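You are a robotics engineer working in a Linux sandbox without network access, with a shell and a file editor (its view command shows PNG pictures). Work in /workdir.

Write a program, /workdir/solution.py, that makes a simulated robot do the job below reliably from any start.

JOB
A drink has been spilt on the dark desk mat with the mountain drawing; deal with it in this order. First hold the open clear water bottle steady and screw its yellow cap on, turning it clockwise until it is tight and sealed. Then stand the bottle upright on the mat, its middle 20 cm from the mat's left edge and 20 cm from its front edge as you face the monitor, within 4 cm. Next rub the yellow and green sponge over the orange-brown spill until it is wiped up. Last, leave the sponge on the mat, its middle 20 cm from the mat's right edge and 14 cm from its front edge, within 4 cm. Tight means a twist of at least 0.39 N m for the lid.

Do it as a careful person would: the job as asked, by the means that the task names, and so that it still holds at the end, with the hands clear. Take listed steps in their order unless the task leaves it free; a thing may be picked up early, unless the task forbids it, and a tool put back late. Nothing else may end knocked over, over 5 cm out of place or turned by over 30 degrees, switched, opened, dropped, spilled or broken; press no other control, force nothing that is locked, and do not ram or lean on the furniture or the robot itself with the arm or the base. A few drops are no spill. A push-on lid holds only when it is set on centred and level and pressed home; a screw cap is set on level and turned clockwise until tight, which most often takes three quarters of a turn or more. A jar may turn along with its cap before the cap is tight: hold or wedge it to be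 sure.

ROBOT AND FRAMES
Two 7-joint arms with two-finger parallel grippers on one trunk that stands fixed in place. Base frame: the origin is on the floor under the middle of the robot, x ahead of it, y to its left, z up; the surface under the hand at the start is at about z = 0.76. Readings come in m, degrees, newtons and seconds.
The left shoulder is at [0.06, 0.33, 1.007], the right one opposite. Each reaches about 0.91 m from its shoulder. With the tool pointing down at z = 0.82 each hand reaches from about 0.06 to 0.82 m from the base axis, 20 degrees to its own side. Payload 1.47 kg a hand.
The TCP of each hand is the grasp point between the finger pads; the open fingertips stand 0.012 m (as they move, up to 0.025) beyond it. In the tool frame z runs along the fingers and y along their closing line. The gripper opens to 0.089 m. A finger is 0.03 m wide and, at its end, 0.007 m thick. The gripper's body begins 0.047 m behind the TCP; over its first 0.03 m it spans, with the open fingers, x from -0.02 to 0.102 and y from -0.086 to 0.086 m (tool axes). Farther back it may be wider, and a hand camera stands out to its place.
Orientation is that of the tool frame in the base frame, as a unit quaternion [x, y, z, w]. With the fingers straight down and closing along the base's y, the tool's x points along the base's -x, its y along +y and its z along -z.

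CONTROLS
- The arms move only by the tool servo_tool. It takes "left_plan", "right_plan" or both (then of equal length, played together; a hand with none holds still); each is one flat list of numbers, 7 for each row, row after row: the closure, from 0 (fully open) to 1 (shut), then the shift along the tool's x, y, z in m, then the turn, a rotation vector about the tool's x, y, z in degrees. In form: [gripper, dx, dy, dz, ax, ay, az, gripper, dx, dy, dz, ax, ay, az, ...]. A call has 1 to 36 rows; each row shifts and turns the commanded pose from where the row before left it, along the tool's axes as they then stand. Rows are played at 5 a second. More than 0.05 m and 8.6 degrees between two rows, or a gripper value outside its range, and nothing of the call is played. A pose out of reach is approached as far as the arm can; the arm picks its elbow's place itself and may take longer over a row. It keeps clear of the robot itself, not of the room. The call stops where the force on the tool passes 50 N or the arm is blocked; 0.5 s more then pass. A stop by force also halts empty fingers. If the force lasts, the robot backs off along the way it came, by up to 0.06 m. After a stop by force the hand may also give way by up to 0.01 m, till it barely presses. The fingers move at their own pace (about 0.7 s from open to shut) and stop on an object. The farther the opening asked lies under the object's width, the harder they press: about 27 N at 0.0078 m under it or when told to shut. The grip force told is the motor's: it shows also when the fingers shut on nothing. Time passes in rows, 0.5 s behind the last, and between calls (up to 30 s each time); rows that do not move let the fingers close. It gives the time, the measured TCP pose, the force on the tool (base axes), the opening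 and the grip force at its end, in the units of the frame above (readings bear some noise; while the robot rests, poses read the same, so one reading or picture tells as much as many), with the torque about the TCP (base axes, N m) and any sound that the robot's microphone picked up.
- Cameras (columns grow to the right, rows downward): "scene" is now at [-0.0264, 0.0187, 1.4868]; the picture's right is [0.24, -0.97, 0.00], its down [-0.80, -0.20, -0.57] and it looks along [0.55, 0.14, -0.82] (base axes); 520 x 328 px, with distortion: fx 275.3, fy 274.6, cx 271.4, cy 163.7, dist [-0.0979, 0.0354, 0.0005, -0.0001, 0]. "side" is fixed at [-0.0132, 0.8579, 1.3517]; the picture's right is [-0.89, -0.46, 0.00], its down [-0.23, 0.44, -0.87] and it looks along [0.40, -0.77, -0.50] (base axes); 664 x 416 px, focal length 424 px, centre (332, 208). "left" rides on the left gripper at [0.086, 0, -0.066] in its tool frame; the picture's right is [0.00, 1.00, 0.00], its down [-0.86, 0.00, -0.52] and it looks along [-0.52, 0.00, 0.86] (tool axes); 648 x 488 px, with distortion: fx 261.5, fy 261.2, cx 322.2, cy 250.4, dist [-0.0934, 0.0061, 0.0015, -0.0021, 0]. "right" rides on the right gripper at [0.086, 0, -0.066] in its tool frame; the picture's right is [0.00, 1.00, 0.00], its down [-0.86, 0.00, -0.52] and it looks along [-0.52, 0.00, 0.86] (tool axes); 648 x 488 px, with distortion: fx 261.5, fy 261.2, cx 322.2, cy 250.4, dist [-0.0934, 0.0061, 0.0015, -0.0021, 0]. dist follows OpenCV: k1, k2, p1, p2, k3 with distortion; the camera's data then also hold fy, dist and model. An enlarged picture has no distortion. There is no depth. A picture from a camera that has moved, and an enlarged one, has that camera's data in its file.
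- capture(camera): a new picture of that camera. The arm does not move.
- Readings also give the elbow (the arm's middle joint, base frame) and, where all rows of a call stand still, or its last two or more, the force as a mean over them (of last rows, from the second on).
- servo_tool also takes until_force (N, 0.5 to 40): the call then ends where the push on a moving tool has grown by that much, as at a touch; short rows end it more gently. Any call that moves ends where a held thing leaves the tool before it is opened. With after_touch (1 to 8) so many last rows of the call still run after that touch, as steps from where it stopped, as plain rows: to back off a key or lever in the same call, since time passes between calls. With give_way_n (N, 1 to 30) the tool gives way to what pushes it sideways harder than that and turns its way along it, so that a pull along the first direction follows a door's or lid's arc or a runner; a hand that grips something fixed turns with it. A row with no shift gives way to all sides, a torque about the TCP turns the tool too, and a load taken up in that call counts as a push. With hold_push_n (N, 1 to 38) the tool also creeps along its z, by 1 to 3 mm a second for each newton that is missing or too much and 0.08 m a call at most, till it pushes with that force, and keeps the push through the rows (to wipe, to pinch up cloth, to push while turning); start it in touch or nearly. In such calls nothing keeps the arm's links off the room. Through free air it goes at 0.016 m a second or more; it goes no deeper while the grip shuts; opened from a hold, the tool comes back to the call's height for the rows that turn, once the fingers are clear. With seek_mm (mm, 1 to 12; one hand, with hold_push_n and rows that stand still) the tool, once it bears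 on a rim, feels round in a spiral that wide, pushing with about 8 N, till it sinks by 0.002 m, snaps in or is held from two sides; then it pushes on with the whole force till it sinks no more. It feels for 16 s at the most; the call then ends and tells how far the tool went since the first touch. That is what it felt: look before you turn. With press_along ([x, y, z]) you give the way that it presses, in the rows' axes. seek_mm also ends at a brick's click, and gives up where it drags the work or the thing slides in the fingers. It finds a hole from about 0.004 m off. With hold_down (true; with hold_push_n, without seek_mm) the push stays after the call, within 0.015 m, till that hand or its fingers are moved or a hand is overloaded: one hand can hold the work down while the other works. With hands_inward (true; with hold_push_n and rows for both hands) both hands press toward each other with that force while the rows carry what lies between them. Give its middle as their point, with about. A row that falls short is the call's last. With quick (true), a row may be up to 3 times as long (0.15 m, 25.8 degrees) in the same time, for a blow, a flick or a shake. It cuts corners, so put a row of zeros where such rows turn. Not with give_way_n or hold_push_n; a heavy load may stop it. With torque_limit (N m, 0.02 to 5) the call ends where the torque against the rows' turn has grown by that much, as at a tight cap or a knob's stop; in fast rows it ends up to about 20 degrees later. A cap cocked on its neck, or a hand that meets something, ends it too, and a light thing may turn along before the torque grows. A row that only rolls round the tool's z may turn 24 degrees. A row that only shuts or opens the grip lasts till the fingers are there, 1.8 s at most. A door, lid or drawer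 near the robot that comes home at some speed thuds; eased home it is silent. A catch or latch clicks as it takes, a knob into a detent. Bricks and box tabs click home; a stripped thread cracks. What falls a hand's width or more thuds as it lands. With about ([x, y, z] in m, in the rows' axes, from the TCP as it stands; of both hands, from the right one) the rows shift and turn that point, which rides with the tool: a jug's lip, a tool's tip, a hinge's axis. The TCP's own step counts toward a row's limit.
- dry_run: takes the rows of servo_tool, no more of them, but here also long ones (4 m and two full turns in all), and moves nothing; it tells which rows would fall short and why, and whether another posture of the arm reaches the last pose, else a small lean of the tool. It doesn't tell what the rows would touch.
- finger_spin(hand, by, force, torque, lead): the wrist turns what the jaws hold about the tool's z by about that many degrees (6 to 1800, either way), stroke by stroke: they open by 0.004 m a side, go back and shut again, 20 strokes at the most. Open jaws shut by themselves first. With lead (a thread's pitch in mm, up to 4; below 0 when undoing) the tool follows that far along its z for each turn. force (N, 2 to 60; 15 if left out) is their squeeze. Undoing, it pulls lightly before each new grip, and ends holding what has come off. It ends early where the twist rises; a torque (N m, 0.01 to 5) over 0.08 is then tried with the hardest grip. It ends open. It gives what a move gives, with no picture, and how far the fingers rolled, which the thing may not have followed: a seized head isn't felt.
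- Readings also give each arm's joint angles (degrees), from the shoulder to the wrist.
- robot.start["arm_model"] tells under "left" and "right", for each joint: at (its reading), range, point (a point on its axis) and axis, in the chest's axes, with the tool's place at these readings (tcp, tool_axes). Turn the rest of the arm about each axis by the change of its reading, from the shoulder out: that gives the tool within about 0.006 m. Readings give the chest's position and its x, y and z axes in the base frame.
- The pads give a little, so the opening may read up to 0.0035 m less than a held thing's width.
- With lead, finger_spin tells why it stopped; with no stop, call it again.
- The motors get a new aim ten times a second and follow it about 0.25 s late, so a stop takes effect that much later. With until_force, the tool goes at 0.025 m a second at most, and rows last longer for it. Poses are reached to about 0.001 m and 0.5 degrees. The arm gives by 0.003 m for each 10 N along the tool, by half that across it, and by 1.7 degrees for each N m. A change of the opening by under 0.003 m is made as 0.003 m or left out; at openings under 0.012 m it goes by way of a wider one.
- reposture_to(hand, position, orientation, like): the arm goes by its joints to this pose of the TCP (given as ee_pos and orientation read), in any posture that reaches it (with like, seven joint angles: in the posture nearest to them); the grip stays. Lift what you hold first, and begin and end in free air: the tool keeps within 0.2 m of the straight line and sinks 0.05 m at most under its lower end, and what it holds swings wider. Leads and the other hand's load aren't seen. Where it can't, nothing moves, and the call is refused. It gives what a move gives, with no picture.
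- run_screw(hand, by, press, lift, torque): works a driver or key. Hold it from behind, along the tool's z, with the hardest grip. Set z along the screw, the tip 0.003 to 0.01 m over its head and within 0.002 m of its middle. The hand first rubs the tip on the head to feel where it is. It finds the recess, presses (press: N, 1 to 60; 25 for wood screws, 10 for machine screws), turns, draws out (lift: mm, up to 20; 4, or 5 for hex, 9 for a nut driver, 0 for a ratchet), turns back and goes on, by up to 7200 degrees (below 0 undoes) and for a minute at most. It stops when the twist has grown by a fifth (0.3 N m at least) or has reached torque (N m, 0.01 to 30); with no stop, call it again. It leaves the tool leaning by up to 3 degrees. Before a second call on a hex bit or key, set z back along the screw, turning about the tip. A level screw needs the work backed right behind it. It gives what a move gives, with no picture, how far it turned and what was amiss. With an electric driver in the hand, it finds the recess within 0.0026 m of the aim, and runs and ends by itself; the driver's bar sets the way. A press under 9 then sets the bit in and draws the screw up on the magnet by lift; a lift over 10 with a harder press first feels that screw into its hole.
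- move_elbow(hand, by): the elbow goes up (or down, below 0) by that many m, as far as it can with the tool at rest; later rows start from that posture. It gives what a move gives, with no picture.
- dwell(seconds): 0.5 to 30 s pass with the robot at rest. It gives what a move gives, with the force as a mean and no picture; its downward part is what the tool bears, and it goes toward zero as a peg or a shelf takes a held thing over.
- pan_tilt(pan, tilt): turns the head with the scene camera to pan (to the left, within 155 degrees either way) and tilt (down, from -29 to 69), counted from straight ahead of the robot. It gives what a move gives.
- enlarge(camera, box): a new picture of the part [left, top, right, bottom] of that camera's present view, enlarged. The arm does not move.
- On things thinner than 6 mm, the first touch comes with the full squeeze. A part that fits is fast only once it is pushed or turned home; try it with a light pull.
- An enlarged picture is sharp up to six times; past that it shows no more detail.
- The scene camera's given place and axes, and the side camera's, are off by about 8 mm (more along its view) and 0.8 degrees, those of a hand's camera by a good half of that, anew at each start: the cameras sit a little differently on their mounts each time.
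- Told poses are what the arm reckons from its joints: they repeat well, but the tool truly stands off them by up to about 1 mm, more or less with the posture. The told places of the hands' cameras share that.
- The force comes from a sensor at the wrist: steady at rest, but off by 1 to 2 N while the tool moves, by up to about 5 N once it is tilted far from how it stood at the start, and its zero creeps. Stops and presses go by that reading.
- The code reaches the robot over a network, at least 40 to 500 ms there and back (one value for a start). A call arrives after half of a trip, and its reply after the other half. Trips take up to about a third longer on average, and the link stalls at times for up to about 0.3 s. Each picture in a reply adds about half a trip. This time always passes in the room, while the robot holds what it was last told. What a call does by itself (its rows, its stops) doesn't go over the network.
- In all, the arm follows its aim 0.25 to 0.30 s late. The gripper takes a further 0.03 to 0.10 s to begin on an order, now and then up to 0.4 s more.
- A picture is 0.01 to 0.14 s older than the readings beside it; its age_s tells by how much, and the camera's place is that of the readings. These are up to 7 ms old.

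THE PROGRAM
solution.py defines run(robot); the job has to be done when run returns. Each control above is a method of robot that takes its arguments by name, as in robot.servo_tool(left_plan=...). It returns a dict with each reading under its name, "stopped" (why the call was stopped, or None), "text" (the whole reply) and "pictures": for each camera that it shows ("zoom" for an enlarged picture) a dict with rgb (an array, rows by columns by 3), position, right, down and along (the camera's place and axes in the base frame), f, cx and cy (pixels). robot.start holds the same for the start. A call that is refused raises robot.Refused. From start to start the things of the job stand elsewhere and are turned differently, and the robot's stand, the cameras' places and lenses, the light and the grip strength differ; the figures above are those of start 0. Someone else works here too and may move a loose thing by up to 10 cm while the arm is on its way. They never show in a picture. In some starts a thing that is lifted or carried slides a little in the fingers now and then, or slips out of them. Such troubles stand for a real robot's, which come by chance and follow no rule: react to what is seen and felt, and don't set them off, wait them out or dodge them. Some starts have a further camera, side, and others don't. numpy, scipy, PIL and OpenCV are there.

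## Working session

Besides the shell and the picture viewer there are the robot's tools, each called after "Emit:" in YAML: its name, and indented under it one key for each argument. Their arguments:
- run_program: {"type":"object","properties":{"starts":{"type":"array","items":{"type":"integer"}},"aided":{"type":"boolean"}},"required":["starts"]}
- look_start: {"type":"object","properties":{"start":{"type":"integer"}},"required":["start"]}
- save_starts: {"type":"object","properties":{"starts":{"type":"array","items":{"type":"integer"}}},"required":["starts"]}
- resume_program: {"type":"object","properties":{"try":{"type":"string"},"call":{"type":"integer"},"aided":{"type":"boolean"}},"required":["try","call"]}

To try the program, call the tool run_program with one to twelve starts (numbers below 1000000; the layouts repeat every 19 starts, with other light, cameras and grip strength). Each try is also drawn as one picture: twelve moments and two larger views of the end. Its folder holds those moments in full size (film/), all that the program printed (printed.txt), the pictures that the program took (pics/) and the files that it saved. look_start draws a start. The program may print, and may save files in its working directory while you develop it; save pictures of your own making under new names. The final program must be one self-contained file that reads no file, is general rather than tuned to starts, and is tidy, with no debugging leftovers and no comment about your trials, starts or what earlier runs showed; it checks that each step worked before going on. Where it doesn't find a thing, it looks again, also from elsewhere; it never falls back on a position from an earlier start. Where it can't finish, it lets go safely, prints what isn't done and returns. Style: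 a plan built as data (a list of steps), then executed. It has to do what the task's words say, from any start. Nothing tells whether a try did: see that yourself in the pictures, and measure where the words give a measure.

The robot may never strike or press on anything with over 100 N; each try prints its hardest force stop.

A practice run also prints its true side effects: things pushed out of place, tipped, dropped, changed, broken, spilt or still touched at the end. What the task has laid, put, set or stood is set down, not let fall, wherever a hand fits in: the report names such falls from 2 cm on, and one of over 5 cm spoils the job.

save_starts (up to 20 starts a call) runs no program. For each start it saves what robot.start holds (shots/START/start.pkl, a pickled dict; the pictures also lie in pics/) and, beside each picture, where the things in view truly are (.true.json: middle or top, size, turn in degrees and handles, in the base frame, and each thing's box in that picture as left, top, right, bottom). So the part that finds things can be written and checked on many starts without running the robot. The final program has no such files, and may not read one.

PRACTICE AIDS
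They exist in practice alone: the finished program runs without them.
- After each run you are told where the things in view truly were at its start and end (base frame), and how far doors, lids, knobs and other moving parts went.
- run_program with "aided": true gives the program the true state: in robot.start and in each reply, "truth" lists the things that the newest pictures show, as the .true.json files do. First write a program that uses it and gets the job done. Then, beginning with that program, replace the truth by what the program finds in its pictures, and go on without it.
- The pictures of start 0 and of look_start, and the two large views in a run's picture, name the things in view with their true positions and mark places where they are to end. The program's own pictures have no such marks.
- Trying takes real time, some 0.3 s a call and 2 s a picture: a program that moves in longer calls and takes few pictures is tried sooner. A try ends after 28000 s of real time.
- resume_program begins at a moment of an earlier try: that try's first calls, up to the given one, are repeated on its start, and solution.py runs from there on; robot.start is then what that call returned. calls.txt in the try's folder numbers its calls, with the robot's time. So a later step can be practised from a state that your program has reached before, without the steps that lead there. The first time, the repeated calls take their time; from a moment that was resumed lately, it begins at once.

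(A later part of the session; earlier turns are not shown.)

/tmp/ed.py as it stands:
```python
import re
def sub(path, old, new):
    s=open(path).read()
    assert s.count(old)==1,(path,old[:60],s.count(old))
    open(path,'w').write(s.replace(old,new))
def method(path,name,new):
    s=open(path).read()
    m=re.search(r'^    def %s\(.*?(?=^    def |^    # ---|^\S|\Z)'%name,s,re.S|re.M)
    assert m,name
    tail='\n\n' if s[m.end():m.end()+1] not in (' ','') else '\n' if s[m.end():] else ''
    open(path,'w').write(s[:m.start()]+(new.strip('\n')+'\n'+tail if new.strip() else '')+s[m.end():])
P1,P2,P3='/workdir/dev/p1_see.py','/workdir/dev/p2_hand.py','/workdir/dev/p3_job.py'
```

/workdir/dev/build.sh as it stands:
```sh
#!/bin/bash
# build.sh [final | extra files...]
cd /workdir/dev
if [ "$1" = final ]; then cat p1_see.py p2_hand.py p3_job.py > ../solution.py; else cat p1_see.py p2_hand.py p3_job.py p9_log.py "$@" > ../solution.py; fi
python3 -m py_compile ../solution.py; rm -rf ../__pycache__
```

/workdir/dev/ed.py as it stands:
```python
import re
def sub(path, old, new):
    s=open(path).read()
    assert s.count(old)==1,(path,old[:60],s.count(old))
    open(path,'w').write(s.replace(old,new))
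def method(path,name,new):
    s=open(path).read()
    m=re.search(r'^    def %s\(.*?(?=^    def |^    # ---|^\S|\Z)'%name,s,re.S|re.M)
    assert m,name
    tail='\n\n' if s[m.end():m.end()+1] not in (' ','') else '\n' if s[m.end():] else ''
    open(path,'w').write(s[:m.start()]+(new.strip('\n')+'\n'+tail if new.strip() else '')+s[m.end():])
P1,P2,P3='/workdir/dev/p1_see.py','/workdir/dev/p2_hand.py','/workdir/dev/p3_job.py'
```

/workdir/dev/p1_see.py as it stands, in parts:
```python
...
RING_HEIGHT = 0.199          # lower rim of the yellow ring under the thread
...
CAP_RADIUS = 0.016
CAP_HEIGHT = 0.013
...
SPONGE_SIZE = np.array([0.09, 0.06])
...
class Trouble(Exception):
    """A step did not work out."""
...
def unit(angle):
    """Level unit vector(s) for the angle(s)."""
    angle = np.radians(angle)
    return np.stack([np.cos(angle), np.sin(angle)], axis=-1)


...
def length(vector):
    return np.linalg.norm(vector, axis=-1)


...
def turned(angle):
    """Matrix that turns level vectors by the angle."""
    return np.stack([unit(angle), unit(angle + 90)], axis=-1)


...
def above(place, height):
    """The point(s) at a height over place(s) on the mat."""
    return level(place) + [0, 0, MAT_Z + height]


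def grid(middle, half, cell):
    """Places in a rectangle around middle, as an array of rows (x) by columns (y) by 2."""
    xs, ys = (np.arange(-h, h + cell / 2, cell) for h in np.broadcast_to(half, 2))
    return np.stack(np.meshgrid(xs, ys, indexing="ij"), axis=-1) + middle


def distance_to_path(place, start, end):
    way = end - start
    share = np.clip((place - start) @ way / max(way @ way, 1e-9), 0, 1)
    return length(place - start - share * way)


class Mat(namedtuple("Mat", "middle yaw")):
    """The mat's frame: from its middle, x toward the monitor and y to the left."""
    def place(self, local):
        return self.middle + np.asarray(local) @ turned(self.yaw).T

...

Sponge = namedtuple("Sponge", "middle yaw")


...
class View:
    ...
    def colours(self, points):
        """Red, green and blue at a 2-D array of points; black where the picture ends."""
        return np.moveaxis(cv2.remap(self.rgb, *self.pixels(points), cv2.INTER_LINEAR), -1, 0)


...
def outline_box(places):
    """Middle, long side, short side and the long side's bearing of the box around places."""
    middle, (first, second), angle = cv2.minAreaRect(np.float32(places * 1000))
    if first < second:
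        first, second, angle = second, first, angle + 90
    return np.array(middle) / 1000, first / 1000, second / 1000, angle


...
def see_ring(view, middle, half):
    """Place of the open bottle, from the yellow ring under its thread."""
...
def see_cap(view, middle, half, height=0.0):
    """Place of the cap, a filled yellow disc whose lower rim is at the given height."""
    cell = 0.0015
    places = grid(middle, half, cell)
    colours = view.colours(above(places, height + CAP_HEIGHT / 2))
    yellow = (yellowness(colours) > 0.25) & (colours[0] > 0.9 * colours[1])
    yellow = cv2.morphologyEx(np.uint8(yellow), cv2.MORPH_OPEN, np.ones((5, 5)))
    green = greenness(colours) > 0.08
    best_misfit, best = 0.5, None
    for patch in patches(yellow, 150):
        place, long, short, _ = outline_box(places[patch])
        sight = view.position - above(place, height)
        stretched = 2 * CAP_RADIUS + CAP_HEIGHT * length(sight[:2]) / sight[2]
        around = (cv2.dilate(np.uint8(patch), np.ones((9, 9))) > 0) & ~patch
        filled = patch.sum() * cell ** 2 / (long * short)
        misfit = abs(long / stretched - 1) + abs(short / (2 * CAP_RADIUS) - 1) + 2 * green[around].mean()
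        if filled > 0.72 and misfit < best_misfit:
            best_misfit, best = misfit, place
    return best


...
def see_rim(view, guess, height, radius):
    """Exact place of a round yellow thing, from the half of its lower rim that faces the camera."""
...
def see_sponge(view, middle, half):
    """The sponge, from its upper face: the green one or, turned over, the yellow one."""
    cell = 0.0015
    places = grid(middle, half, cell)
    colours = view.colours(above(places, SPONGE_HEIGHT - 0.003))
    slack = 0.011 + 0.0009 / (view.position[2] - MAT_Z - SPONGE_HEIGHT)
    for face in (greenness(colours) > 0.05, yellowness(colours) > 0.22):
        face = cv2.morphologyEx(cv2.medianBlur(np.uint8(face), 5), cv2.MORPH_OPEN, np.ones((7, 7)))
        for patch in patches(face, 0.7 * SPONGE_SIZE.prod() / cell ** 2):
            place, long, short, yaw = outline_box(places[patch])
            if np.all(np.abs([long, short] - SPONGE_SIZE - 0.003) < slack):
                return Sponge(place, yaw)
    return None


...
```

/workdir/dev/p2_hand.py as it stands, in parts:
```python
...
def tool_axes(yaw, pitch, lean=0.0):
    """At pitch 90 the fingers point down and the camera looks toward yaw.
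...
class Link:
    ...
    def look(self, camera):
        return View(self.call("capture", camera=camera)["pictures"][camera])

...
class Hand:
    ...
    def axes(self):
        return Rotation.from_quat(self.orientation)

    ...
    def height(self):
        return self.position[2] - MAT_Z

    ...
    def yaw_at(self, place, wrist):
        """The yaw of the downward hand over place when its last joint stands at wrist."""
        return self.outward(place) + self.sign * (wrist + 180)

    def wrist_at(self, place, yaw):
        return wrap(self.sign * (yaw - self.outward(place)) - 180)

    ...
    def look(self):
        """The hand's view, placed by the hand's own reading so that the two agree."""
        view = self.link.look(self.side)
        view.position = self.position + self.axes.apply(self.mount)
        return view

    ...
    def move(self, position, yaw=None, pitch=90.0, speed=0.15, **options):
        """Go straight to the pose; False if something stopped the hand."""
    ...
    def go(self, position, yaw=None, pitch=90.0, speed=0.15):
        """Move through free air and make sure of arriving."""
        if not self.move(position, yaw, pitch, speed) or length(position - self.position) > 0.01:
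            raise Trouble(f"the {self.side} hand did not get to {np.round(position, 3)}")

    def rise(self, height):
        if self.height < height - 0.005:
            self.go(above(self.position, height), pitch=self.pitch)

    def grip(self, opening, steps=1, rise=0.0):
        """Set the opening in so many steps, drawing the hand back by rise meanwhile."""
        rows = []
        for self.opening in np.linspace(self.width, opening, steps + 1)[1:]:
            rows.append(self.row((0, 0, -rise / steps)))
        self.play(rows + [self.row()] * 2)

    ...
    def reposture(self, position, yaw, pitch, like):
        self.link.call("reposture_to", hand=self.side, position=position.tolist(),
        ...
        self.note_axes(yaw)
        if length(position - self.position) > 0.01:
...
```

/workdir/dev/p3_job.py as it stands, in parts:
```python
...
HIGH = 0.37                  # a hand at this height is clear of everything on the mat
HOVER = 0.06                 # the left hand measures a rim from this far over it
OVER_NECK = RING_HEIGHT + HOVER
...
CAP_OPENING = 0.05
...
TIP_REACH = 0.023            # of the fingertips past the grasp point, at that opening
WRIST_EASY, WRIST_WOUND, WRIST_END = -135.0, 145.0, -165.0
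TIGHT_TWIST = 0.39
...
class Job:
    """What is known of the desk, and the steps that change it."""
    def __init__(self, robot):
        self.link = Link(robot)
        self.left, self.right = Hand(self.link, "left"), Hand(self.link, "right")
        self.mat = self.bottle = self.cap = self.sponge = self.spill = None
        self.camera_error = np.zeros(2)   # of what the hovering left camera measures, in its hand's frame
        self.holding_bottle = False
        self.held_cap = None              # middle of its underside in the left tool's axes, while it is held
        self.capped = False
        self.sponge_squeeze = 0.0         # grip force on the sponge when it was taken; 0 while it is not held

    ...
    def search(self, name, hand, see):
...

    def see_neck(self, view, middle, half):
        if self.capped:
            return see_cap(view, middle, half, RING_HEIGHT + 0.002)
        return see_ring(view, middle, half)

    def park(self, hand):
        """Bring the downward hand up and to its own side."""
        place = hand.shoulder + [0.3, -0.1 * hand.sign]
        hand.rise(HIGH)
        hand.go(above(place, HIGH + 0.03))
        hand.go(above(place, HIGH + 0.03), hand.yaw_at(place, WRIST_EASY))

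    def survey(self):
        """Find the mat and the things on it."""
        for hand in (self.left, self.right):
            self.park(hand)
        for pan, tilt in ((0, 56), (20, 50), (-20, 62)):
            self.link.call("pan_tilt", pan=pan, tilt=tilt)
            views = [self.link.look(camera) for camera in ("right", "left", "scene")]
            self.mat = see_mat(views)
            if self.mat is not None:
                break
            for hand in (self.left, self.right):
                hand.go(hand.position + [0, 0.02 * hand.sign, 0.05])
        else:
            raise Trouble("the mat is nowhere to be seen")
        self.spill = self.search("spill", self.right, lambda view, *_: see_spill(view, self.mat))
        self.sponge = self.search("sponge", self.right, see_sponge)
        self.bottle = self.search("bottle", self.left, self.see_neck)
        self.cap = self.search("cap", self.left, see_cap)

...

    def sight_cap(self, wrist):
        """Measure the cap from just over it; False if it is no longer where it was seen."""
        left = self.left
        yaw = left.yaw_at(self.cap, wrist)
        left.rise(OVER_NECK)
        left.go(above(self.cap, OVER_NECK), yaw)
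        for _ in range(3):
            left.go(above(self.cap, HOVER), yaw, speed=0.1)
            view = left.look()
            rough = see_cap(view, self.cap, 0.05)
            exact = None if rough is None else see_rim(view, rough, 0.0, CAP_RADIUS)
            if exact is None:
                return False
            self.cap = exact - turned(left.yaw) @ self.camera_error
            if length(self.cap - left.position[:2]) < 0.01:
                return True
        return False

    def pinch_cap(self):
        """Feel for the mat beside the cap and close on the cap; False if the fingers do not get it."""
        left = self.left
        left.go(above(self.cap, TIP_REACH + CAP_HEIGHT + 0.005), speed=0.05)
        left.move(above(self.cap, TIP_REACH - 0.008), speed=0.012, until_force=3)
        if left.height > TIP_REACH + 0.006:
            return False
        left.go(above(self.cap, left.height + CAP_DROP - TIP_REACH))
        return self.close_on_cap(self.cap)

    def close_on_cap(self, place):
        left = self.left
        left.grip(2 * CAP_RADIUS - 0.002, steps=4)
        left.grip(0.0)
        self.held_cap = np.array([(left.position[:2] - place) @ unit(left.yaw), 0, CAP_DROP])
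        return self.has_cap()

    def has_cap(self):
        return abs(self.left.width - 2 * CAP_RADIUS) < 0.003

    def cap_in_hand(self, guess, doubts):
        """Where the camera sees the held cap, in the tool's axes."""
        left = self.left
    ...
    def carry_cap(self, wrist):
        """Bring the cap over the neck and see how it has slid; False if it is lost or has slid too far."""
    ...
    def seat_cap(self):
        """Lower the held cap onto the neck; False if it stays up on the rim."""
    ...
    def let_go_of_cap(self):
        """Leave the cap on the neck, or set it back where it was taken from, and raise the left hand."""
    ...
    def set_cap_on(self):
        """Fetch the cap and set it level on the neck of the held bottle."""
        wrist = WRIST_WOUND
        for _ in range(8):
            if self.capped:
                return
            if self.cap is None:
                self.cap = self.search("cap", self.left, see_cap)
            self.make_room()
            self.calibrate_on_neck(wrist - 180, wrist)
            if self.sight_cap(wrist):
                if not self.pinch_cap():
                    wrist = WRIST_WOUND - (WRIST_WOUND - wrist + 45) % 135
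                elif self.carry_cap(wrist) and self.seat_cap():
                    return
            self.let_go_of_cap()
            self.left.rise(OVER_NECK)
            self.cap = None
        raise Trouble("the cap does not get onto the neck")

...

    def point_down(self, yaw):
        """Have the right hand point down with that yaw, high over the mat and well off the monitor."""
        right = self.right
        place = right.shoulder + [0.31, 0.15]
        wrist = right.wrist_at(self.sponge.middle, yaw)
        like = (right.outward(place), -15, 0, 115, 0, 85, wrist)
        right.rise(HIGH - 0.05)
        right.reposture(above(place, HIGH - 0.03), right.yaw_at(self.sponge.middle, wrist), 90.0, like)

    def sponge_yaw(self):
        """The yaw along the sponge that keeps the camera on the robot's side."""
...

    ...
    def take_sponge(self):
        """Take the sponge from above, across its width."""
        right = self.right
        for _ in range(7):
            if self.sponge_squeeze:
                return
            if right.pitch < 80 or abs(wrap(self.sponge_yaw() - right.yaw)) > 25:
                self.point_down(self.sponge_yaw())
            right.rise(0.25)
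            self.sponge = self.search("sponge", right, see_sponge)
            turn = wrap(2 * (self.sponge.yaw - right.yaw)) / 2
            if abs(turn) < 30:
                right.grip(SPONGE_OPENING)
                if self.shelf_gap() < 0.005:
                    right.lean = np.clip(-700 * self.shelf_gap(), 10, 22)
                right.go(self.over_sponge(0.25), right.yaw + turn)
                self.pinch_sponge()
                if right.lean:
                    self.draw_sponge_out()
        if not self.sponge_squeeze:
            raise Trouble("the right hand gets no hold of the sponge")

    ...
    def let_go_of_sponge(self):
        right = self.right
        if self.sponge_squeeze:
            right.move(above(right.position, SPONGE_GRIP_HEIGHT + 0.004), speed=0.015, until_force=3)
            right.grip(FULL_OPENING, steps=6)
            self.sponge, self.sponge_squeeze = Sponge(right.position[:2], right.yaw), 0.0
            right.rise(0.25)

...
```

View /workdir/start0/pics/000_side.png

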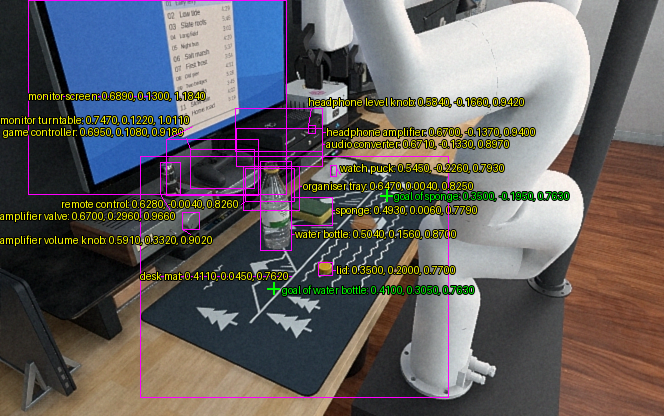

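```bash
cd /workdir/dev && cp p1_see.py p1_v10.bak && cp p3_job.py p3_v10.bak && python3 - <<'E'
exec(open('ed.py').read())
sub(P1,'''Sponge = namedtuple("Sponge", "middle yaw")
''','''# An outline seen from above; yaw is the bearing of its long side.
Box = namedtuple("Box", "middle yaw long short")
''')
sub(P1,'''    """Middle, long side, short side and the long side's bearing of the box around places."""
''','''    """The smallest box around the places."""
''')
sub(P1,"return np.array(middle) / 1000, first / 1000, second / 1000, angle","return Box(np.array(middle) / 1000, angle, first / 1000, second / 1000)")
sub(P1,'''"""Place of the cap, a filled yellow disc whose lower rim is at the given height."""''','''"""Outline of the cap, a filled yellow patch whose lower rim is at the given height."""''')
sub(P1,'''        place, long, short, _ = outline_box(places[patch])
        sight = view.position - above(place, height)
''','''        box = outline_box(places[patch])
        sight = view.position - above(box.middle, height)
''')
sub(P1,'''        filled = patch.sum() * cell ** 2 / (long * short)
        misfit = abs(long / stretched - 1) + abs(short / (2 * CAP_RADIUS) - 1) + 2 * green[around].mean()
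        if filled > 0.72 and misfit < best_misfit:
            best_misfit, best = misfit, place
    return best
''','''        filled = patch.sum() * cell ** 2 / (box.long * box.short)
        misfit = abs(box.long / stretched - 1) + abs(box.short / (2 * CAP_RADIUS) - 1) / 2 + 2 * green[around].mean()
        if filled > 0.72 and misfit < best_misfit:
            best_misfit, best = misfit, box
    return best


def see_hollow(view, place):
    """Whether the cap at place lies open side up: its inside is then much darker than its rim."""
    radii = np.arange(0.001, CAP_RADIUS, 0.0005)
    red, _, _ = view.colours(above(place + radii[:, None, None] * unit(np.arange(0, 360, 10)), CAP_HEIGHT))
    inside = radii < 0.8 * CAP_RADIUS
    return np.percentile(red[inside], 15) < 0.7 * np.median(red[~inside].max(axis=0))
''')
sub(P1,'''            place, long, short, yaw = outline_box(places[patch])
            if np.all(np.abs([long, short] - SPONGE_SIZE - 0.003) < slack):
                return Sponge(place, yaw)
''','''            box = outline_box(places[patch])
            if np.all(np.abs([box.long, box.short] - SPONGE_SIZE - 0.003) < slack):
                return box
''')
sub(P1,'''"""The sponge, from its upper face''','''"""Outline of the sponge, from its upper face''')
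sub(P3,"Sponge(right.position[:2], right.yaw), 0.0","Box(right.position[:2], right.yaw, *SPONGE_SIZE), 0.0")
method(P3,'see_neck','''
    def see_neck(self, view, middle, half):
        if not self.capped:
            return see_ring(view, middle, half)
        cap = see_cap(view, middle, half, RING_HEIGHT + 0.002)
        return None if cap is None else cap.middle
''')
s=open(P3).read().replace('self.search("cap", self.left, see_cap)','self.search("cap", self.left, see_cap).middle'); open(P3,'w').write(s)
sub(P3,'''WRIST_EASY, WRIST''','''FINGER_CORNER = np.array([-0.015, 0, TIP_REACH])
WRIST_EASY, WRIST''')
sub(P3,'''        self.capped = False
        self.sponge_sq''','''        self.cap_upturned = False
        self.capped = False
        self.sponge_sq''')
method(P3,'sight_cap','''
    def sight_cap(self, wrist):
        """Measure the cap from just over it; False if it does not lie flat where it was seen."""
        left = self.left
        yaw = left.yaw_at(self.cap, wrist)
        left.rise(OVER_NECK)
        left.go(above(self.cap, OVER_NECK), yaw)
        outline = see_cap(left.look(), self.cap, 0.06)
        if outline is None:
            return False
        if outline.short < 0.75 * outline.long:
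            self.topple_cap(outline)
            return False
        for _ in range(3):
            left.go(above(self.cap, HOVER), yaw, speed=0.1)
            view = left.look()
            outline = see_cap(view, self.cap, 0.05)
            exact = None if outline is None else see_rim(view, outline.middle, 0.0, CAP_RADIUS)
            if exact is None:
                return False
            self.cap = exact - turned(left.yaw) @ self.camera_error
            self.cap_upturned = see_hollow(view, exact)
            if length(self.cap - left.position[:2]) < 0.01:
                return True
        return False

    def topple_cap(self, outline):
        """Lay a cap that stands on its edge flat, by stroking over it with the shut fingers."""
        left = self.left
        way = max(unit(outline.yaw + np.array([-90, 90])), key=lambda side: side @ (self.bottle - outline.middle))
        start, end = above(outline.middle + np.outer([-0.035, 0.005], way), TIP_REACH + 1.6 * CAP_RADIUS)
        left.grip(0.0)
        left.go(above(start, HOVER + 0.03), speed=0.1)
        if left.move(start, speed=0.025, until_force=3):
            left.move(end, speed=0.015, until_force=3)
        left.rise(OVER_NECK)
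        left.grip(CAP_OPENING)

    def turn_cap_over(self):
        """Take the held, upturned cap to the free left end of the mat and right it in two quarter turns."""
        left = self.left
        yaw = self.mat.yaw + 90
        spot = max(self.mat.place([[-0.11, 0.37], [0.05, 0.37]]), key=lambda place: length(place - self.bottle))
        if distance_to_path(self.bottle, spot, spot - 0.08 * unit(yaw)) < 0.13:
            raise Trouble("there is no room to turn the cap over")
        if not (left.move(above(self.cap, OVER_NECK)) and left.move(above(spot, OVER_NECK), yaw)):
            return
        self.cap = spot
        self.let_go_of_cap()
        if self.sight_cap(left.wrist_at(spot, yaw)) and self.tip_cap(CAP_HEIGHT / 2, CAP_RADIUS):
            self.tip_cap(CAP_RADIUS, CAP_HEIGHT / 2)

    def tip_cap(self, height_before, height_after):
        """Tip the cap by a quarter turn where it lies; the heights are those of its middle."""
        left = self.left
        first_pitch, last_pitch, up = 150.0, 60.0, np.array([0, 0, 1.0])
        grasp = above(self.cap, 0) - tool_axes(left.yaw, first_pitch).apply(FINGER_CORNER)
        left.go(grasp + 0.035 * up, pitch=first_pitch)
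        left.move(grasp - 0.006 * up, pitch=first_pitch, speed=0.012, until_force=3)
        left.go(left.position + 0.002 * up, pitch=first_pitch)
        if not self.close_on_cap(self.cap):
            return False
        middle = left.axes.inv().apply(above(self.cap, height_before) - left.position)
        release = above(self.cap, height_after) - tool_axes(left.yaw, last_pitch).apply(middle)
        if not (left.move(grasp + 0.025 * up, pitch=first_pitch) and left.move(release + 0.025 * up, pitch=last_pitch)):
            return False
        left.move(release - 0.006 * up, pitch=last_pitch, speed=0.012, until_force=2)
        left.grip(CAP_OPENING, steps=4)
        self.held_cap = None
        left.go(above(self.cap, HOVER))
        return True
''')
sub(P3,'''                elif self.carry_cap(wrist) and self.seat_cap():''','''                elif self.cap_upturned:
                    self.turn_cap_over()
                elif self.carry_cap(wrist) and self.seat_cap():''')
E
grep -n "see_mat\|= search\|see_sponge" /workdir/runs/010_start67/log.txt | head; ls *.py; grep -c . /workdir/runs/010_start67/calls.txt
```

```text
12:  = see_mat Mat(middle=array([ 0.468, -0.004]), yaw=np.float64(-0.5))
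16:  = search (1119, array([ 0.4069, -0.0712]))
19:    = see_sponge Sponge(middle=array([ 0.5605, -0.0985]), yaw=77.47119140625)
20:  = search Sponge(middle=array([ 0.5605, -0.0985]), yaw=77.47119140625)
24:  = search [0.5522 0.1218]
28:  = search [0.4002 0.1552]
131:  = search [0.3773 0.2175]
192:  = search [0.3729 0.2149]
253:  = search [0.3725 0.2145]
314:  = search [0.374  0.2137]
caplog.py
data.py
ed.py
head.py
kin.py
m.py
p1_see.py
p2_hand.py
p3_job.py
p9_log.py
post.py
sum.py
t1.py
t2.py
t3.py
t4.py
t5.py
t6.py
666
```

```bash
cd /workdir/dev && cat > x_base.py <<'E'


def resumed(robot, mat, spill, sponge, bottle, cap, error=(0, 0), holding=False, capped=False):
    pics = {}
    for c in ('left', 'right'):
        r = robot.capture(camera=c); pics.update(r['pictures'])
    robot.start.update(r); robot.start['pictures'] = pics
    job = Job(robot)
    job.mat = Mat(np.array(mat[:2]), mat[2])
    g = grid(spill, 0.04, 0.002).reshape(-1, 2); job.spill = g[length(g - spill) < 0.038]
    job.sponge = Box(np.array(sponge[:2]), sponge[2], *SPONGE_SIZE)
    job.bottle = np.array(bottle); job.cap = None if cap is None else np.array(cap)
    job.camera_error = np.array(error, float); job.holding_bottle = holding; job.capped = capped
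    if holding: job.right.opening = 0.0
    return job
E
cat > x1.py <<'E'


def run(robot):
    job = resumed(robot, (0.468, -0.004, -0.5), (0.4069, -0.0712), (0.5605, -0.0985, 77.5), (0.5574, 0.1179), None, holding=True)
    try:
        job.set_cap_on()
    except Trouble as t: print(t)
E
./build.sh x_base.py x1.py
```

```text
(no output)
```

Emit:
resume_program:
  try: "010_start67"
  call: 49
  aided: true

```text
start 67: the program ran to its end; ended at 198 s after 67 calls; force stops 0; side effects: water bottle is still touched; water bottle/cap is still touched; sponge was laid on the spill, not wiped over it; picture: runs/011_start67/film.png
truly, at the start (base frame, m): water bottle middle [0.558, 0.117, 0.87], turned 50.0 degrees; desk mat top [0.42, 0.01, 0.763], turned -90.0 degrees; sponge middle [0.554, -0.1, 0.779]; headphone level knob middle [0.634, -0.216, 0.942], turned to 0.0 degrees (shut 0.0, open 270.0); lens cover middle [0.689, 0.096, 1.4], turned to -0.0 degrees (shut 0.0, open 150.0); headphone amplifier middle [0.72, -0.187, 0.94], turned -90.0 degrees; monitor screen middle [0.739, 0.08, 1.184], turned to -0.0 degrees (shut 0.0, open 14.0); desk mat middle [0.46, -0.005, 0.762], turned -90.0 degrees; audio converter middle [0.721, -0.183, 0.897], turned -90.0 degrees; amplifier volume knob middle [0.641, 0.282, 0.902], turned to 0.0 degrees (shut 0.0, open 270.0); webcam middle [0.731, 0.095, 1.383], turned -91.0 degrees; watch puck middle [0.595, -0.276, 0.793], turned to 0.0 degrees (shut 0.0, open 88.0)
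truly, at the end (base frame, m): water bottle middle [0.557, 0.118, 0.87], turned 51.0 degrees; desk mat top [0.42, 0.01, 0.763], turned -90.0 degrees; sponge middle [0.554, -0.1, 0.779]; lid middle [0.557, 0.118, 0.976], turned 51.0 degrees; remote control middle [0.678, 0.194, 0.826], turned -90.0 degrees; organiser tray middle [0.697, 0.194, 0.825], turned -90.0 degrees; portable drive middle [0.732, 0.178, 0.895], turned -90.0 degrees; desk mat middle [0.46, -0.005, 0.762], turned -90.0 degrees; amplifier volume knob middle [0.641, 0.282, 0.902], turned to 0.0 degrees (shut 0.0, open 270.0); amplifier valve middle [0.72, 0.246, 0.966], turned -90.0 degrees; monitor middle [0.758, 0.058, 0.879], turned -91.0 degrees; game controller middle [0.745, 0.058, 0.918], turned -84.0 degrees; remote control middle [0.678, -0.054, 0.826], turned -90.0 degrees; organiser tray middle [0.696, -0.046, 0.825], turned -90.0 degrees; amplifier gain switch middle [0.643, 0.328, 0.899], turned to -0.0 degrees (shut 0.0, open 34.0); grey controller pairing button middle [0.779, 0.061, 0.934], slid to -0.0 (shut 0.0, open 0.002)
truly, parts that move: headphone level knob turns from 0 (shut) to 270 (open) degrees: 0 at the start, 0 to 0 on the way, 0 at the end; lens cover turns from 0 (shut) to 150 (open) degrees: -0 at the start, -0 to -0 on the way, -0 at the end; monitor screen turns from 0 (shut) to 14 (open) degrees: -0 at the start, -0 to -0 on the way, -0 at the end; amplifier volume knob turns from 0 (shut) to 270 (open) degrees: 0 at the start, 0 to 0 on the way, 0 at the end; watch puck turns from 0 (shut) to 88 (open) degrees: 0 at the start, 0 to 0 on the way, 0 at the end; monitor turntable turns from 0 (shut) to 6 (open) degrees: 0 at the start, 0 to 0 on the way, 0 at the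 end; amplifier gain switch turns from 0 (shut) to 34 (open) degrees: -0 at the start, -0 to -0 on the way, -0 at the end; amplifier power switch turns from 0 (shut) to 34 (open) degrees: -0 at the start, -0 to -0 on the way, -0 at the end
```

```bash
cd /workdir; sed -n 22,135p runs/011_start67/log.txt | cut -c1-230 | sed 's/^ *//'
```

```text
= sight_neck [0.5576 0.1166]
> sight_cap
#6 servo  L t=85.1 p=[0.3744,0.216,1.0226] F=[-0.1,0.0,0.3] Tz=0.02 w=0.0499/0.0 q=[139,44,-135,133,30,83,116] <wat ([0.557,0.118,0.87],0,50.0)>
#7 captu {'camera': 'left'}
= see_cap Box(middle=array([0.3725, 0.2165]), yaw=180.0, long=0.0315, short=0.03)
#8 servo  L t=87.9 p=[0.3741,0.2168,0.8223] F=[-0.2,-0.1,0.1] Tz=0.01 w=0.0499/0.0 q=[131,30,-108,153,42,45,114] <wat ([0.558,0.117,0.87],0,50.0)>
#9 captu {'camera': 'left'}
= see_cap Box(middle=array([0.3709, 0.2134]), yaw=135.0, long=0.03924441909790039, short=0.03181980514526367)
= see_rim [0.3712 0.2142]
= see_hollow True
= sight_cap True
> pinch_cap
#10 servo  L t=89.2 p=[0.371,0.2156,0.8045] F=[-0.2,-0.1,0.2] Tz=0.01 w=0.0499/0.1 q=[128,27,-103,154,43,41,114]
#11 servo {'until_force': 3} L t=91.8 p=[0.3718,0.2159,0.7859] F=[-1.4,0.0,2.0] Tz=0.04 w=0.0499/0.1 q=[122,24,-95,154,43,36,114] !! stopped in row 10 (left hand): TOUCH
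#12 servo  L t=92.8 p=[0.37,0.2156,0.7887] F=[-0.3,0.1,-0.1] Tz=0.01 w=0.0499/0.1 q=[123,24,-97,155,44,37,114]
> close_on_cap
#13 servo  L t=95.3 p=[0.3701,0.2157,0.7886] F=[-0.3,0.2,0.1] Tz=0.0 w=0.0315/4.2 q=[123,25,-96,154,43,37,114] <lid ([0.37,0.216,0.77],180,135.0)>
#14 servo  L t=96.7 p=[0.3701,0.2157,0.7886] F=[-0.2,0.1,0.0] Tz=0.01 w=0.0315/25.8 q=[123,25,-96,154,43,37,114]
= close_on_cap True
= pinch_cap True
> turn_cap_over
#15 servo  L t=99.1 p=[0.3707,0.2164,1.0227] F=[0.0,-0.1,-0.2] Tz=0.0 w=0.0315/25.7 q=[140,45,-136,133,30,84,116] <wat ([0.557,0.117,0.87],0,50.0)> <lid ([0.37,0.217,1.004],179,135.0)>
#16 servo  L t=105.7 p=[0.3618,0.3669,1.0223] F=[-0.3,-0.5,-0.2] Tz=0.01 w=0.0315/25.6 q=[138,39,-154,138,17,79,-114] <wat ([0.558,0.117,0.87],0,50.0)> <lid ([0.362,0.365,1.003],180,-80.0)>
> let_go_of_cap
#17 servo  L t=107.8 p=[0.3615,0.3667,0.8135] F=[-0.2,-0.2,-0.1] Tz=0.0 w=0.0315/25.7 q=[136,19,-139,161,22,36,-113] <lid ([0.362,0.365,0.794],180,-80.0)>
#18 servo {'until_force': 3} L t=110.9 p=[0.3618,0.3668,0.7891] F=[-0.8,0.0,1.7] Tz=0.01 w=0.0315/26.2 q=[133,13,-136,162,19,29,-111] !! stopped in row 13 (left hand): TOUCH <wat ([0.557,0.117,0.87],0,50.0)> <lid ([0.362,0.3
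#19 servo  L t=112.9 p=[0.3618,0.3668,0.7891] F=[-0.4,0.2,-0.2] Tz=0.02 w=0.0497/0.1 q=[133,13,-136,162,19,29,-111] <wat ([0.558,0.117,0.87],0,50.0)> <lid ([0.367,0.365,0.77],180,-81.0)>
#20 servo  L t=115.3 p=[0.3618,0.3671,1.0218] F=[-0.2,0.2,-0.1] Tz=0.0 w=0.0497/0.0 q=[137,40,-153,138,17,79,-115]
> sight_cap
#21 servo  L t=116.3 p=[0.3618,0.3671,1.0218] F=[0.0,-0.1,-0.1] Tz=0.01 w=0.0497/0.0 q=[137,40,-153,138,17,79,-115]
#22 captu {'camera': 'left'}
= see_cap Box(middle=array([0.3657, 0.3684]), yaw=90.0, long=0.033, short=0.03)
#23 servo  L t=119.1 p=[0.3606,0.3665,0.8229] F=[-0.5,-0.3,0.3] Tz=0.02 w=0.0497/0.0 q=[134,22,-138,160,24,39,-115]
#24 captu {'camera': 'left'}
= see_cap Box(middle=array([0.3675, 0.3694]), yaw=90.0, long=0.039, short=0.0315)
= see_rim [0.3672 0.3692]
= see_hollow True
= sight_cap True
> tip_cap
#25 servo  L t=121.6 p=[0.3669,0.3809,0.8221] F=[-2.3,1.3,0.0] Tz=0.31 w=0.0497/0.0 q=[106,-20,-145,137,35,73,-152] <wat ([0.557,0.117,0.87],0,50.0)>
#26 servo {'until_force': 3} L t=125.5 p=[0.367,0.3798,0.7877] F=[-2.3,2.4,0.6] Tz=0.32 w=0.0499/0.0 q=[104,-27,-143,136,31,66,-151] !! stopped in row 17 (left hand): TOUCH
#27 servo  L t=126.5 p=[0.3667,0.3797,0.7898] F=[-2.3,1.8,-0.2] Tz=0.31 w=0.0499/0.1 q=[104,-27,-143,136,32,67,-151]
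> close_on_cap
#28 servo  L t=128.5 p=[0.3668,0.3797,0.7897] F=[-2.1,1.8,-0.3] Tz=0.3 w=0.0315/4.3 q=[104,-27,-143,137,32,67,-152]
#29 servo  L t=129.9 p=[0.3668,0.3797,0.7897] F=[-2.2,1.9,-0.2] Tz=0.31 w=0.0315/26.6 q=[104,-27,-143,137,32,67,-152]
= close_on_cap True
#30 servo  L t=130.8 p=[0.367,0.3799,0.8128] F=[-2.1,1.6,-0.5] Tz=0.3 w=0.0315/26.7 q=[102,-23,-141,137,33,70,-150] <lid ([0.367,0.366,0.793],180,-81.0)>
#31 servo  L t=134.0 p=[0.3668,0.3477,0.8156] F=[0.6,-0.8,-0.4] Tz=0.05 w=0.0315/26.6 q=[118,47,-94,157,29,42,-97] <wat ([0.558,0.117,0.87],0,50.0)> <lid ([0.367,0.367,0.801],90,-1.0)>
#32 servo {'until_force': 2} L t=136.9 p=[0.367,0.348,0.7932] F=[0.3,-1.0,0.7] Tz=0.06 w=0.0315/26.6 q=[113,46,-87,157,30,37,-96] !! stopped in row 12 (left hand): TOUCH <lid ([0.368,0.367,0.779],90,-1.0)>
#33 servo  L t=139.1 p=[0.367,0.348,0.7931] F=[0.5,-0.9,-0.1] Tz=0.03 w=0.0497/0.0 q=[113,46,-87,157,30,37,-96]
#34 servo  L t=140.7 p=[0.3659,0.3671,0.8228] F=[-0.7,0.0,-0.2] Tz=0.0 w=0.0497/0.0 q=[119,28,-121,159,36,42,-124]
= tip_cap True
> tip_cap
#35 servo  L t=143.3 p=[0.3671,0.3803,0.8226] F=[-1.9,1.6,-0.5] Tz=0.28 w=0.0497/0.0 q=[104,-20,-143,137,34,73,-151]
#36 servo {'until_force': 3} L t=147.2 p=[0.3673,0.3795,0.7877] F=[-2.1,1.6,0.0] Tz=0.32 w=0.0497/0.3 q=[106,-27,-145,136,32,67,-152] !! stopped in row 17 (left hand): TOUCH
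#37 servo  L t=148.2 p=[0.3672,0.3797,0.7894] F=[-2.0,1.4,-0.3] Tz=0.3 w=0.0497/0.2 q=[106,-26,-145,136,32,67,-152] <wat ([0.557,0.117,0.87],0,50.0)>
> close_on_cap
#38 servo  L t=150.2 p=[0.3676,0.3787,0.7897] F=[-2.0,1.7,-0.3] Tz=0.28 w=0.0315/3.9 q=[106,-27,-145,136,32,68,-152] <lid ([0.368,0.366,0.779],90,-1.0)>
#39 servo  L t=151.6 p=[0.3676,0.3787,0.7897] F=[-1.9,1.9,-0.3] Tz=0.28 w=0.0315/26.3 q=[106,-27,-145,136,32,68,-152]
= close_on_cap True
#40 servo  L t=152.5 p=[0.3665,0.3803,0.8121] F=[-1.6,1.5,-0.4] Tz=0.22 w=0.0315/26.3 q=[104,-22,-143,137,33,71,-151] <wat ([0.558,0.117,0.87],0,50.0)> <lid ([0.367,0.368,0.801],90,2.0)>
#41 servo  L t=155.7 p=[0.3682,0.3576,0.8055] F=[0.7,-0.4,-0.8] Tz=0.06 w=0.0315/26.5 q=[114,44,-92,158,25,37,-95] <lid ([0.368,0.368,0.793],1,80.0)>
#42 servo {'until_force': 2} L t=157.8 p=[0.3671,0.3572,0.7922] F=[0.9,-0.8,-0.2] Tz=0.08 w=0.0315/26.8 q=[111,42,-88,158,26,35,-94] !! stopped in row 8 (left hand): TOUCH <lid ([0.368,0.368,0.779],0,80.0)>
#43 servo  L t=160.0 p=[0.3671,0.3571,0.7923] F=[0.5,-1.1,-0.3] Tz=0.04 w=0.0497/0.0 q=[112,42,-88,158,26,34,-94] <lid ([0.365,0.367,0.77],0,83.0)>
#44 servo  L t=161.5 p=[0.3665,0.3676,0.8227] F=[-0.2,-0.3,-0.4] Tz=0.01 w=0.0497/0.0 q=[121,26,-123,159,34,41,-122]
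= tip_cap True
> let_go_of_cap
#45 servo  L t=163.7 p=[0.3675,0.3677,1.0223] F=[0.2,-0.3,-0.4] Tz=0.0 w=0.0497/0.0 q=[124,43,-144,136,24,82,-122]
> search
#46 captu {'camera': 'left'}
= see_cap Box(middle=array([0.3635, 0.3705]), yaw=90.0, long=0.033, short=0.03)
= search Box(middle=array([0.3635, 0.3705]), yaw=90.0, long=0.033, short=0.03)
> make_room
> hold_bottle
> suits_screwing
= suits_screwing True
> calibrate_on_neck
> sight_neck
#47 servo  L t=167.0 p=[0.5576,0.1185,1.0226] F=[-0.3,0.0,0.0] Tz=0.02 w=0.0497/0.1 q=[83,38,-83,90,38,86,-60]
#48 captu {'camera': 'left'}
= see_ring [0.5574 0.1171]
= see_rim [0.5564 0.1198]
= sight_neck [0.5568 0.1183]
> sight_neck
#49 servo  L t=172.9 p=[0.5572,0.1184,1.0229] F=[-0.2,0.3,-0.3] Tz=0.01 w=0.0497/0.0 q=[81,62,-104,88,62,103,108]
#50 captu {'camera': 'left'}
= see_ring [0.5558 0.1185]
= see_rim [0.5577 0.1167]
= sight_neck [0.5573 0.1182]
> sight_cap
#51 servo  L t=176.0 p=[0.3649,0.3709,1.0215] F=[-0.1,-0.1,-0.4] Tz=0.01 w=0.0497/0.1 q=[91,69,-132,134,45,102,96]
#52 captu {'camera': 'left'}
= see_cap Box(middle=array([0.3665, 0.3675]), yaw=90.0, long=0.033, short=0.033)
#53 servo  L t=178.8 p=[0.3624,0.3711,0.824] F=[-0.2,-0.4,-0.1] Tz=0.01 w=0.0497/0.0 q=[95,75,-103,154,72,82,93]
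#54 captu {'camera': 'left'}
= see_cap Box(middle=array([0.3654, 0.3669]), yaw=143.13010025024414, long=0.038700008392333986, short=0.0315000057220459)
= see_rim [0.3656 0.3668]
= see_hollow False
= sight_cap True
> pinch_cap
#55 servo  L t=180.3 p=[0.3648,0.3675,0.8038] F=[-0.4,0.0,0.0] Tz=0.01 w=0.0497/0.1 q=[94,75,-99,154,76,80,93]
#56 servo {'until_force': 3} L t=182.8 p=[0.3642,0.3682,0.7861] F=[0.0,0.1,0.2] Tz=0.01 w=0.0497/0.0 q=[94,75,-95,155,79,78,92] !! stopped in row 10 (left hand): TOUCH
#57 servo  L t=183.8 p=[0.3642,0.3674,0.789] F=[-0.1,0.0,-0.4] Tz=0.01 w=0.0497/0.1 q=[94,74,-95,154,78,79,92]
> close_on_cap
#58 servo  L t=186.3 p=[0.3642,0.3673,0.789] F=[-0.2,-0.1,-0.3] Tz=0.0 w=0.0313/4.1 q=[94,74,-95,154,78,79,92] <lid ([0.365,0.366,0.77],0,82.0)>
#59 servo  L t=187.7 p=[0.3642,0.3673,0.7891] F=[-0.3,0.0,-0.3] Tz=0.0 w=0.0313/26.5 q=[94,74,-95,154,78,79,92]
= close_on_cap True
= pinch_cap True
> carry_cap
> cap_in_hand
#60 captu {'camera': 'left'}
= see_held_cap [0.3682 0.3641 0.7585]
= cap_in_hand [-0.0051 -0.0009  0.0306]
#61 servo  L t=190.2 p=[0.3642,0.368,1.0222] F=[-0.3,0.1,-0.6] Tz=0.01 w=0.0313/25.5 q=[92,69,-132,134,45,101,98] <wat ([0.557,0.117,0.87],0,50.0)> <lid ([0.364,0.368,1.003],1,82.0)>
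```

View /workdir/runs/011_start67/film.png

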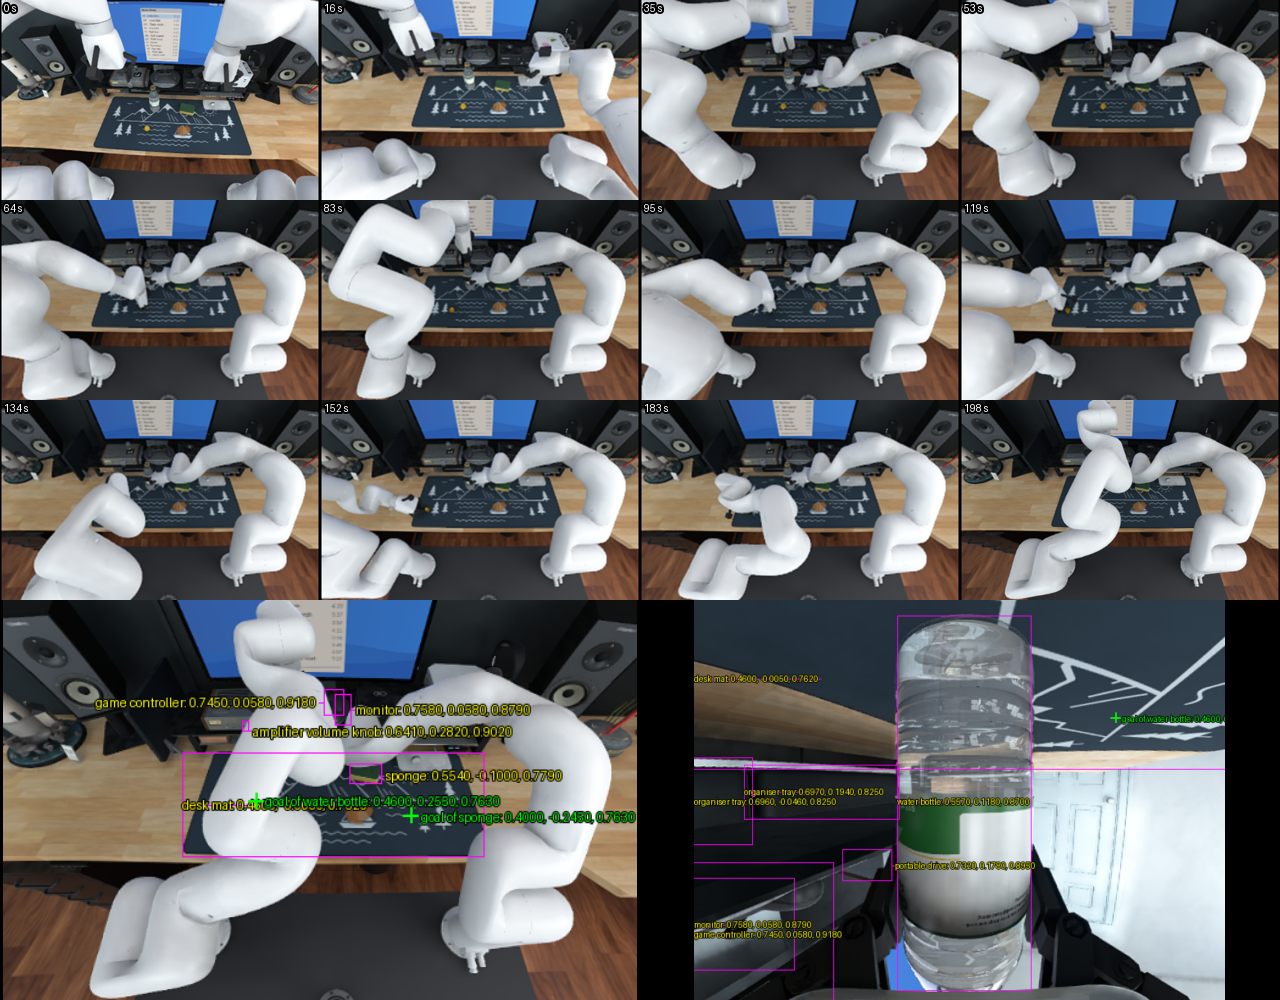

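```bash
cd /workdir/dev && python3 - <<'E'
exec(open('ed.py').read())
s=open(P2).read()
s+='''
    def point_down(self, position, yaw):
        """Go to the downward pose in the posture with the elbow up."""
        outward = self.outward(position)
        self.reposture(position, yaw, 90.0, (-self.sign * outward, -15, 0, 115, 0, 85, self.sign * (yaw - outward) - 180))
'''
open(P2,'w').write(s)
sub(P3,"        hand.go(above(place, HIGH + 0.03), hand.yaw_at(place, WRIST_EASY))\n","        hand.point_down(above(place, HIGH + 0.03), hand.yaw_at(place, WRIST_EASY))\n")
method(P3,'point_down','''
    def turn_to_sponge(self):
        """Have the right hand point down with the sponge's yaw, high over the mat and well off the monitor."""
        right, middle = self.right, self.sponge.middle
        right.rise(HIGH - 0.05)
        right.point_down(above(right.shoulder + [0.31, 0.15], HIGH - 0.03),
                         right.yaw_at(middle, right.wrist_at(middle, self.sponge_yaw())))
''')
s=open(P3).read().replace("self.point_down(self.sponge_yaw())","self.turn_to_sponge()"); open(P3,'w').write(s)
sub(P3,'''            self.let_go_of_cap()
            self.left.rise(OVER_NECK)
            self.cap = None
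''','''            self.let_go_of_cap()
            self.park(self.left)
            self.cap = None
''')
E
sed -n 82,88p ../runs/011_start67/calls.txt; ./build.sh x_base.py x1.py
```

```text
82 134.0 s servo_tool
83 136.9 s servo_tool
84 139.1 s servo_tool
85 140.7 s servo_tool
86 143.3 s servo_tool
87 147.2 s servo_tool
88 148.2 s servo_tool
```

Emit:
resume_program:
  try: "011_start67"
  call: 85
  aided: true

```text
start 67: the program ran to its end; ended at 275 s after 72 calls; force stops 0; side effects: water bottle is still touched; water bottle/cap is still touched; sponge was laid on the spill, not wiped over it; picture: runs/012_start67/film.png
truly, at the start (base frame, m): water bottle middle [0.558, 0.117, 0.87], turned 50.0 degrees; desk mat top [0.42, 0.01, 0.763], turned -90.0 degrees; sponge middle [0.554, -0.1, 0.779]; headphone level knob middle [0.634, -0.216, 0.942], turned to 0.0 degrees (shut 0.0, open 270.0); lens cover middle [0.689, 0.096, 1.4], turned to -0.0 degrees (shut 0.0, open 150.0); headphone amplifier middle [0.72, -0.187, 0.94], turned -90.0 degrees; monitor screen middle [0.739, 0.08, 1.184], turned to -0.0 degrees (shut 0.0, open 14.0); desk mat middle [0.46, -0.005, 0.762], turned -90.0 degrees; audio converter middle [0.721, -0.183, 0.897], turned -90.0 degrees; amplifier volume knob middle [0.641, 0.282, 0.902], turned to 0.0 degrees (shut 0.0, open 270.0); webcam middle [0.731, 0.095, 1.383], turned -91.0 degrees; watch puck middle [0.595, -0.276, 0.793], turned to 0.0 degrees (shut 0.0, open 88.0)
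truly, at the end (base frame, m): water bottle middle [0.557, 0.117, 0.87], turned 51.0 degrees; desk mat top [0.42, 0.01, 0.763], turned -90.0 degrees; sponge middle [0.554, -0.1, 0.779]; lid middle [0.557, 0.117, 0.976], turned 126.0 degrees; remote control middle [0.678, 0.194, 0.826], turned -90.0 degrees; organiser tray middle [0.697, 0.194, 0.825], turned -90.0 degrees; portable drive middle [0.732, 0.178, 0.895], turned -90.0 degrees; desk mat middle [0.46, -0.004, 0.762], turned -90.0 degrees; amplifier volume knob middle [0.641, 0.282, 0.902], turned to 0.0 degrees (shut 0.0, open 270.0); amplifier valve middle [0.72, 0.246, 0.966], turned -90.0 degrees; monitor middle [0.758, 0.058, 0.879], turned -91.0 degrees; game controller middle [0.745, 0.058, 0.918], turned -84.0 degrees; remote control middle [0.678, -0.054, 0.826], turned -90.0 degrees; organiser tray middle [0.696, -0.046, 0.825], turned -90.0 degrees; amplifier gain switch middle [0.643, 0.328, 0.899], turned to -0.0 degrees (shut 0.0, open 34.0); grey controller pairing button middle [0.779, 0.061, 0.934], slid to -0.0 (shut 0.0, open 0.002)
truly, parts that move: headphone level knob turns from 0 (shut) to 270 (open) degrees: 0 at the start, 0 to 0 on the way, 0 at the end; lens cover turns from 0 (shut) to 150 (open) degrees: -0 at the start, -0 to -0 on the way, -0 at the end; monitor screen turns from 0 (shut) to 14 (open) degrees: -0 at the start, -0 to -0 on the way, -0 at the end; amplifier volume knob turns from 0 (shut) to 270 (open) degrees: 0 at the start, 0 to 0 on the way, 0 at the end; watch puck turns from 0 (shut) to 88 (open) degrees: 0 at the start, 0 to 0 on the way, 0 at the end; amplifier gain switch turns from 0 (shut) to 34 (open) degrees: -0 at the start, -0 to -0 on the way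, -0 at the end; amplifier power switch turns from 0 (shut) to 34 (open) degrees: -0 at the start, -0 to -0 on the way, -0 at the end; monitor turntable turns from 0 (shut) to 6 (open) degrees: 0 at the start, 0 to 0 on the way, 0 at the end
```

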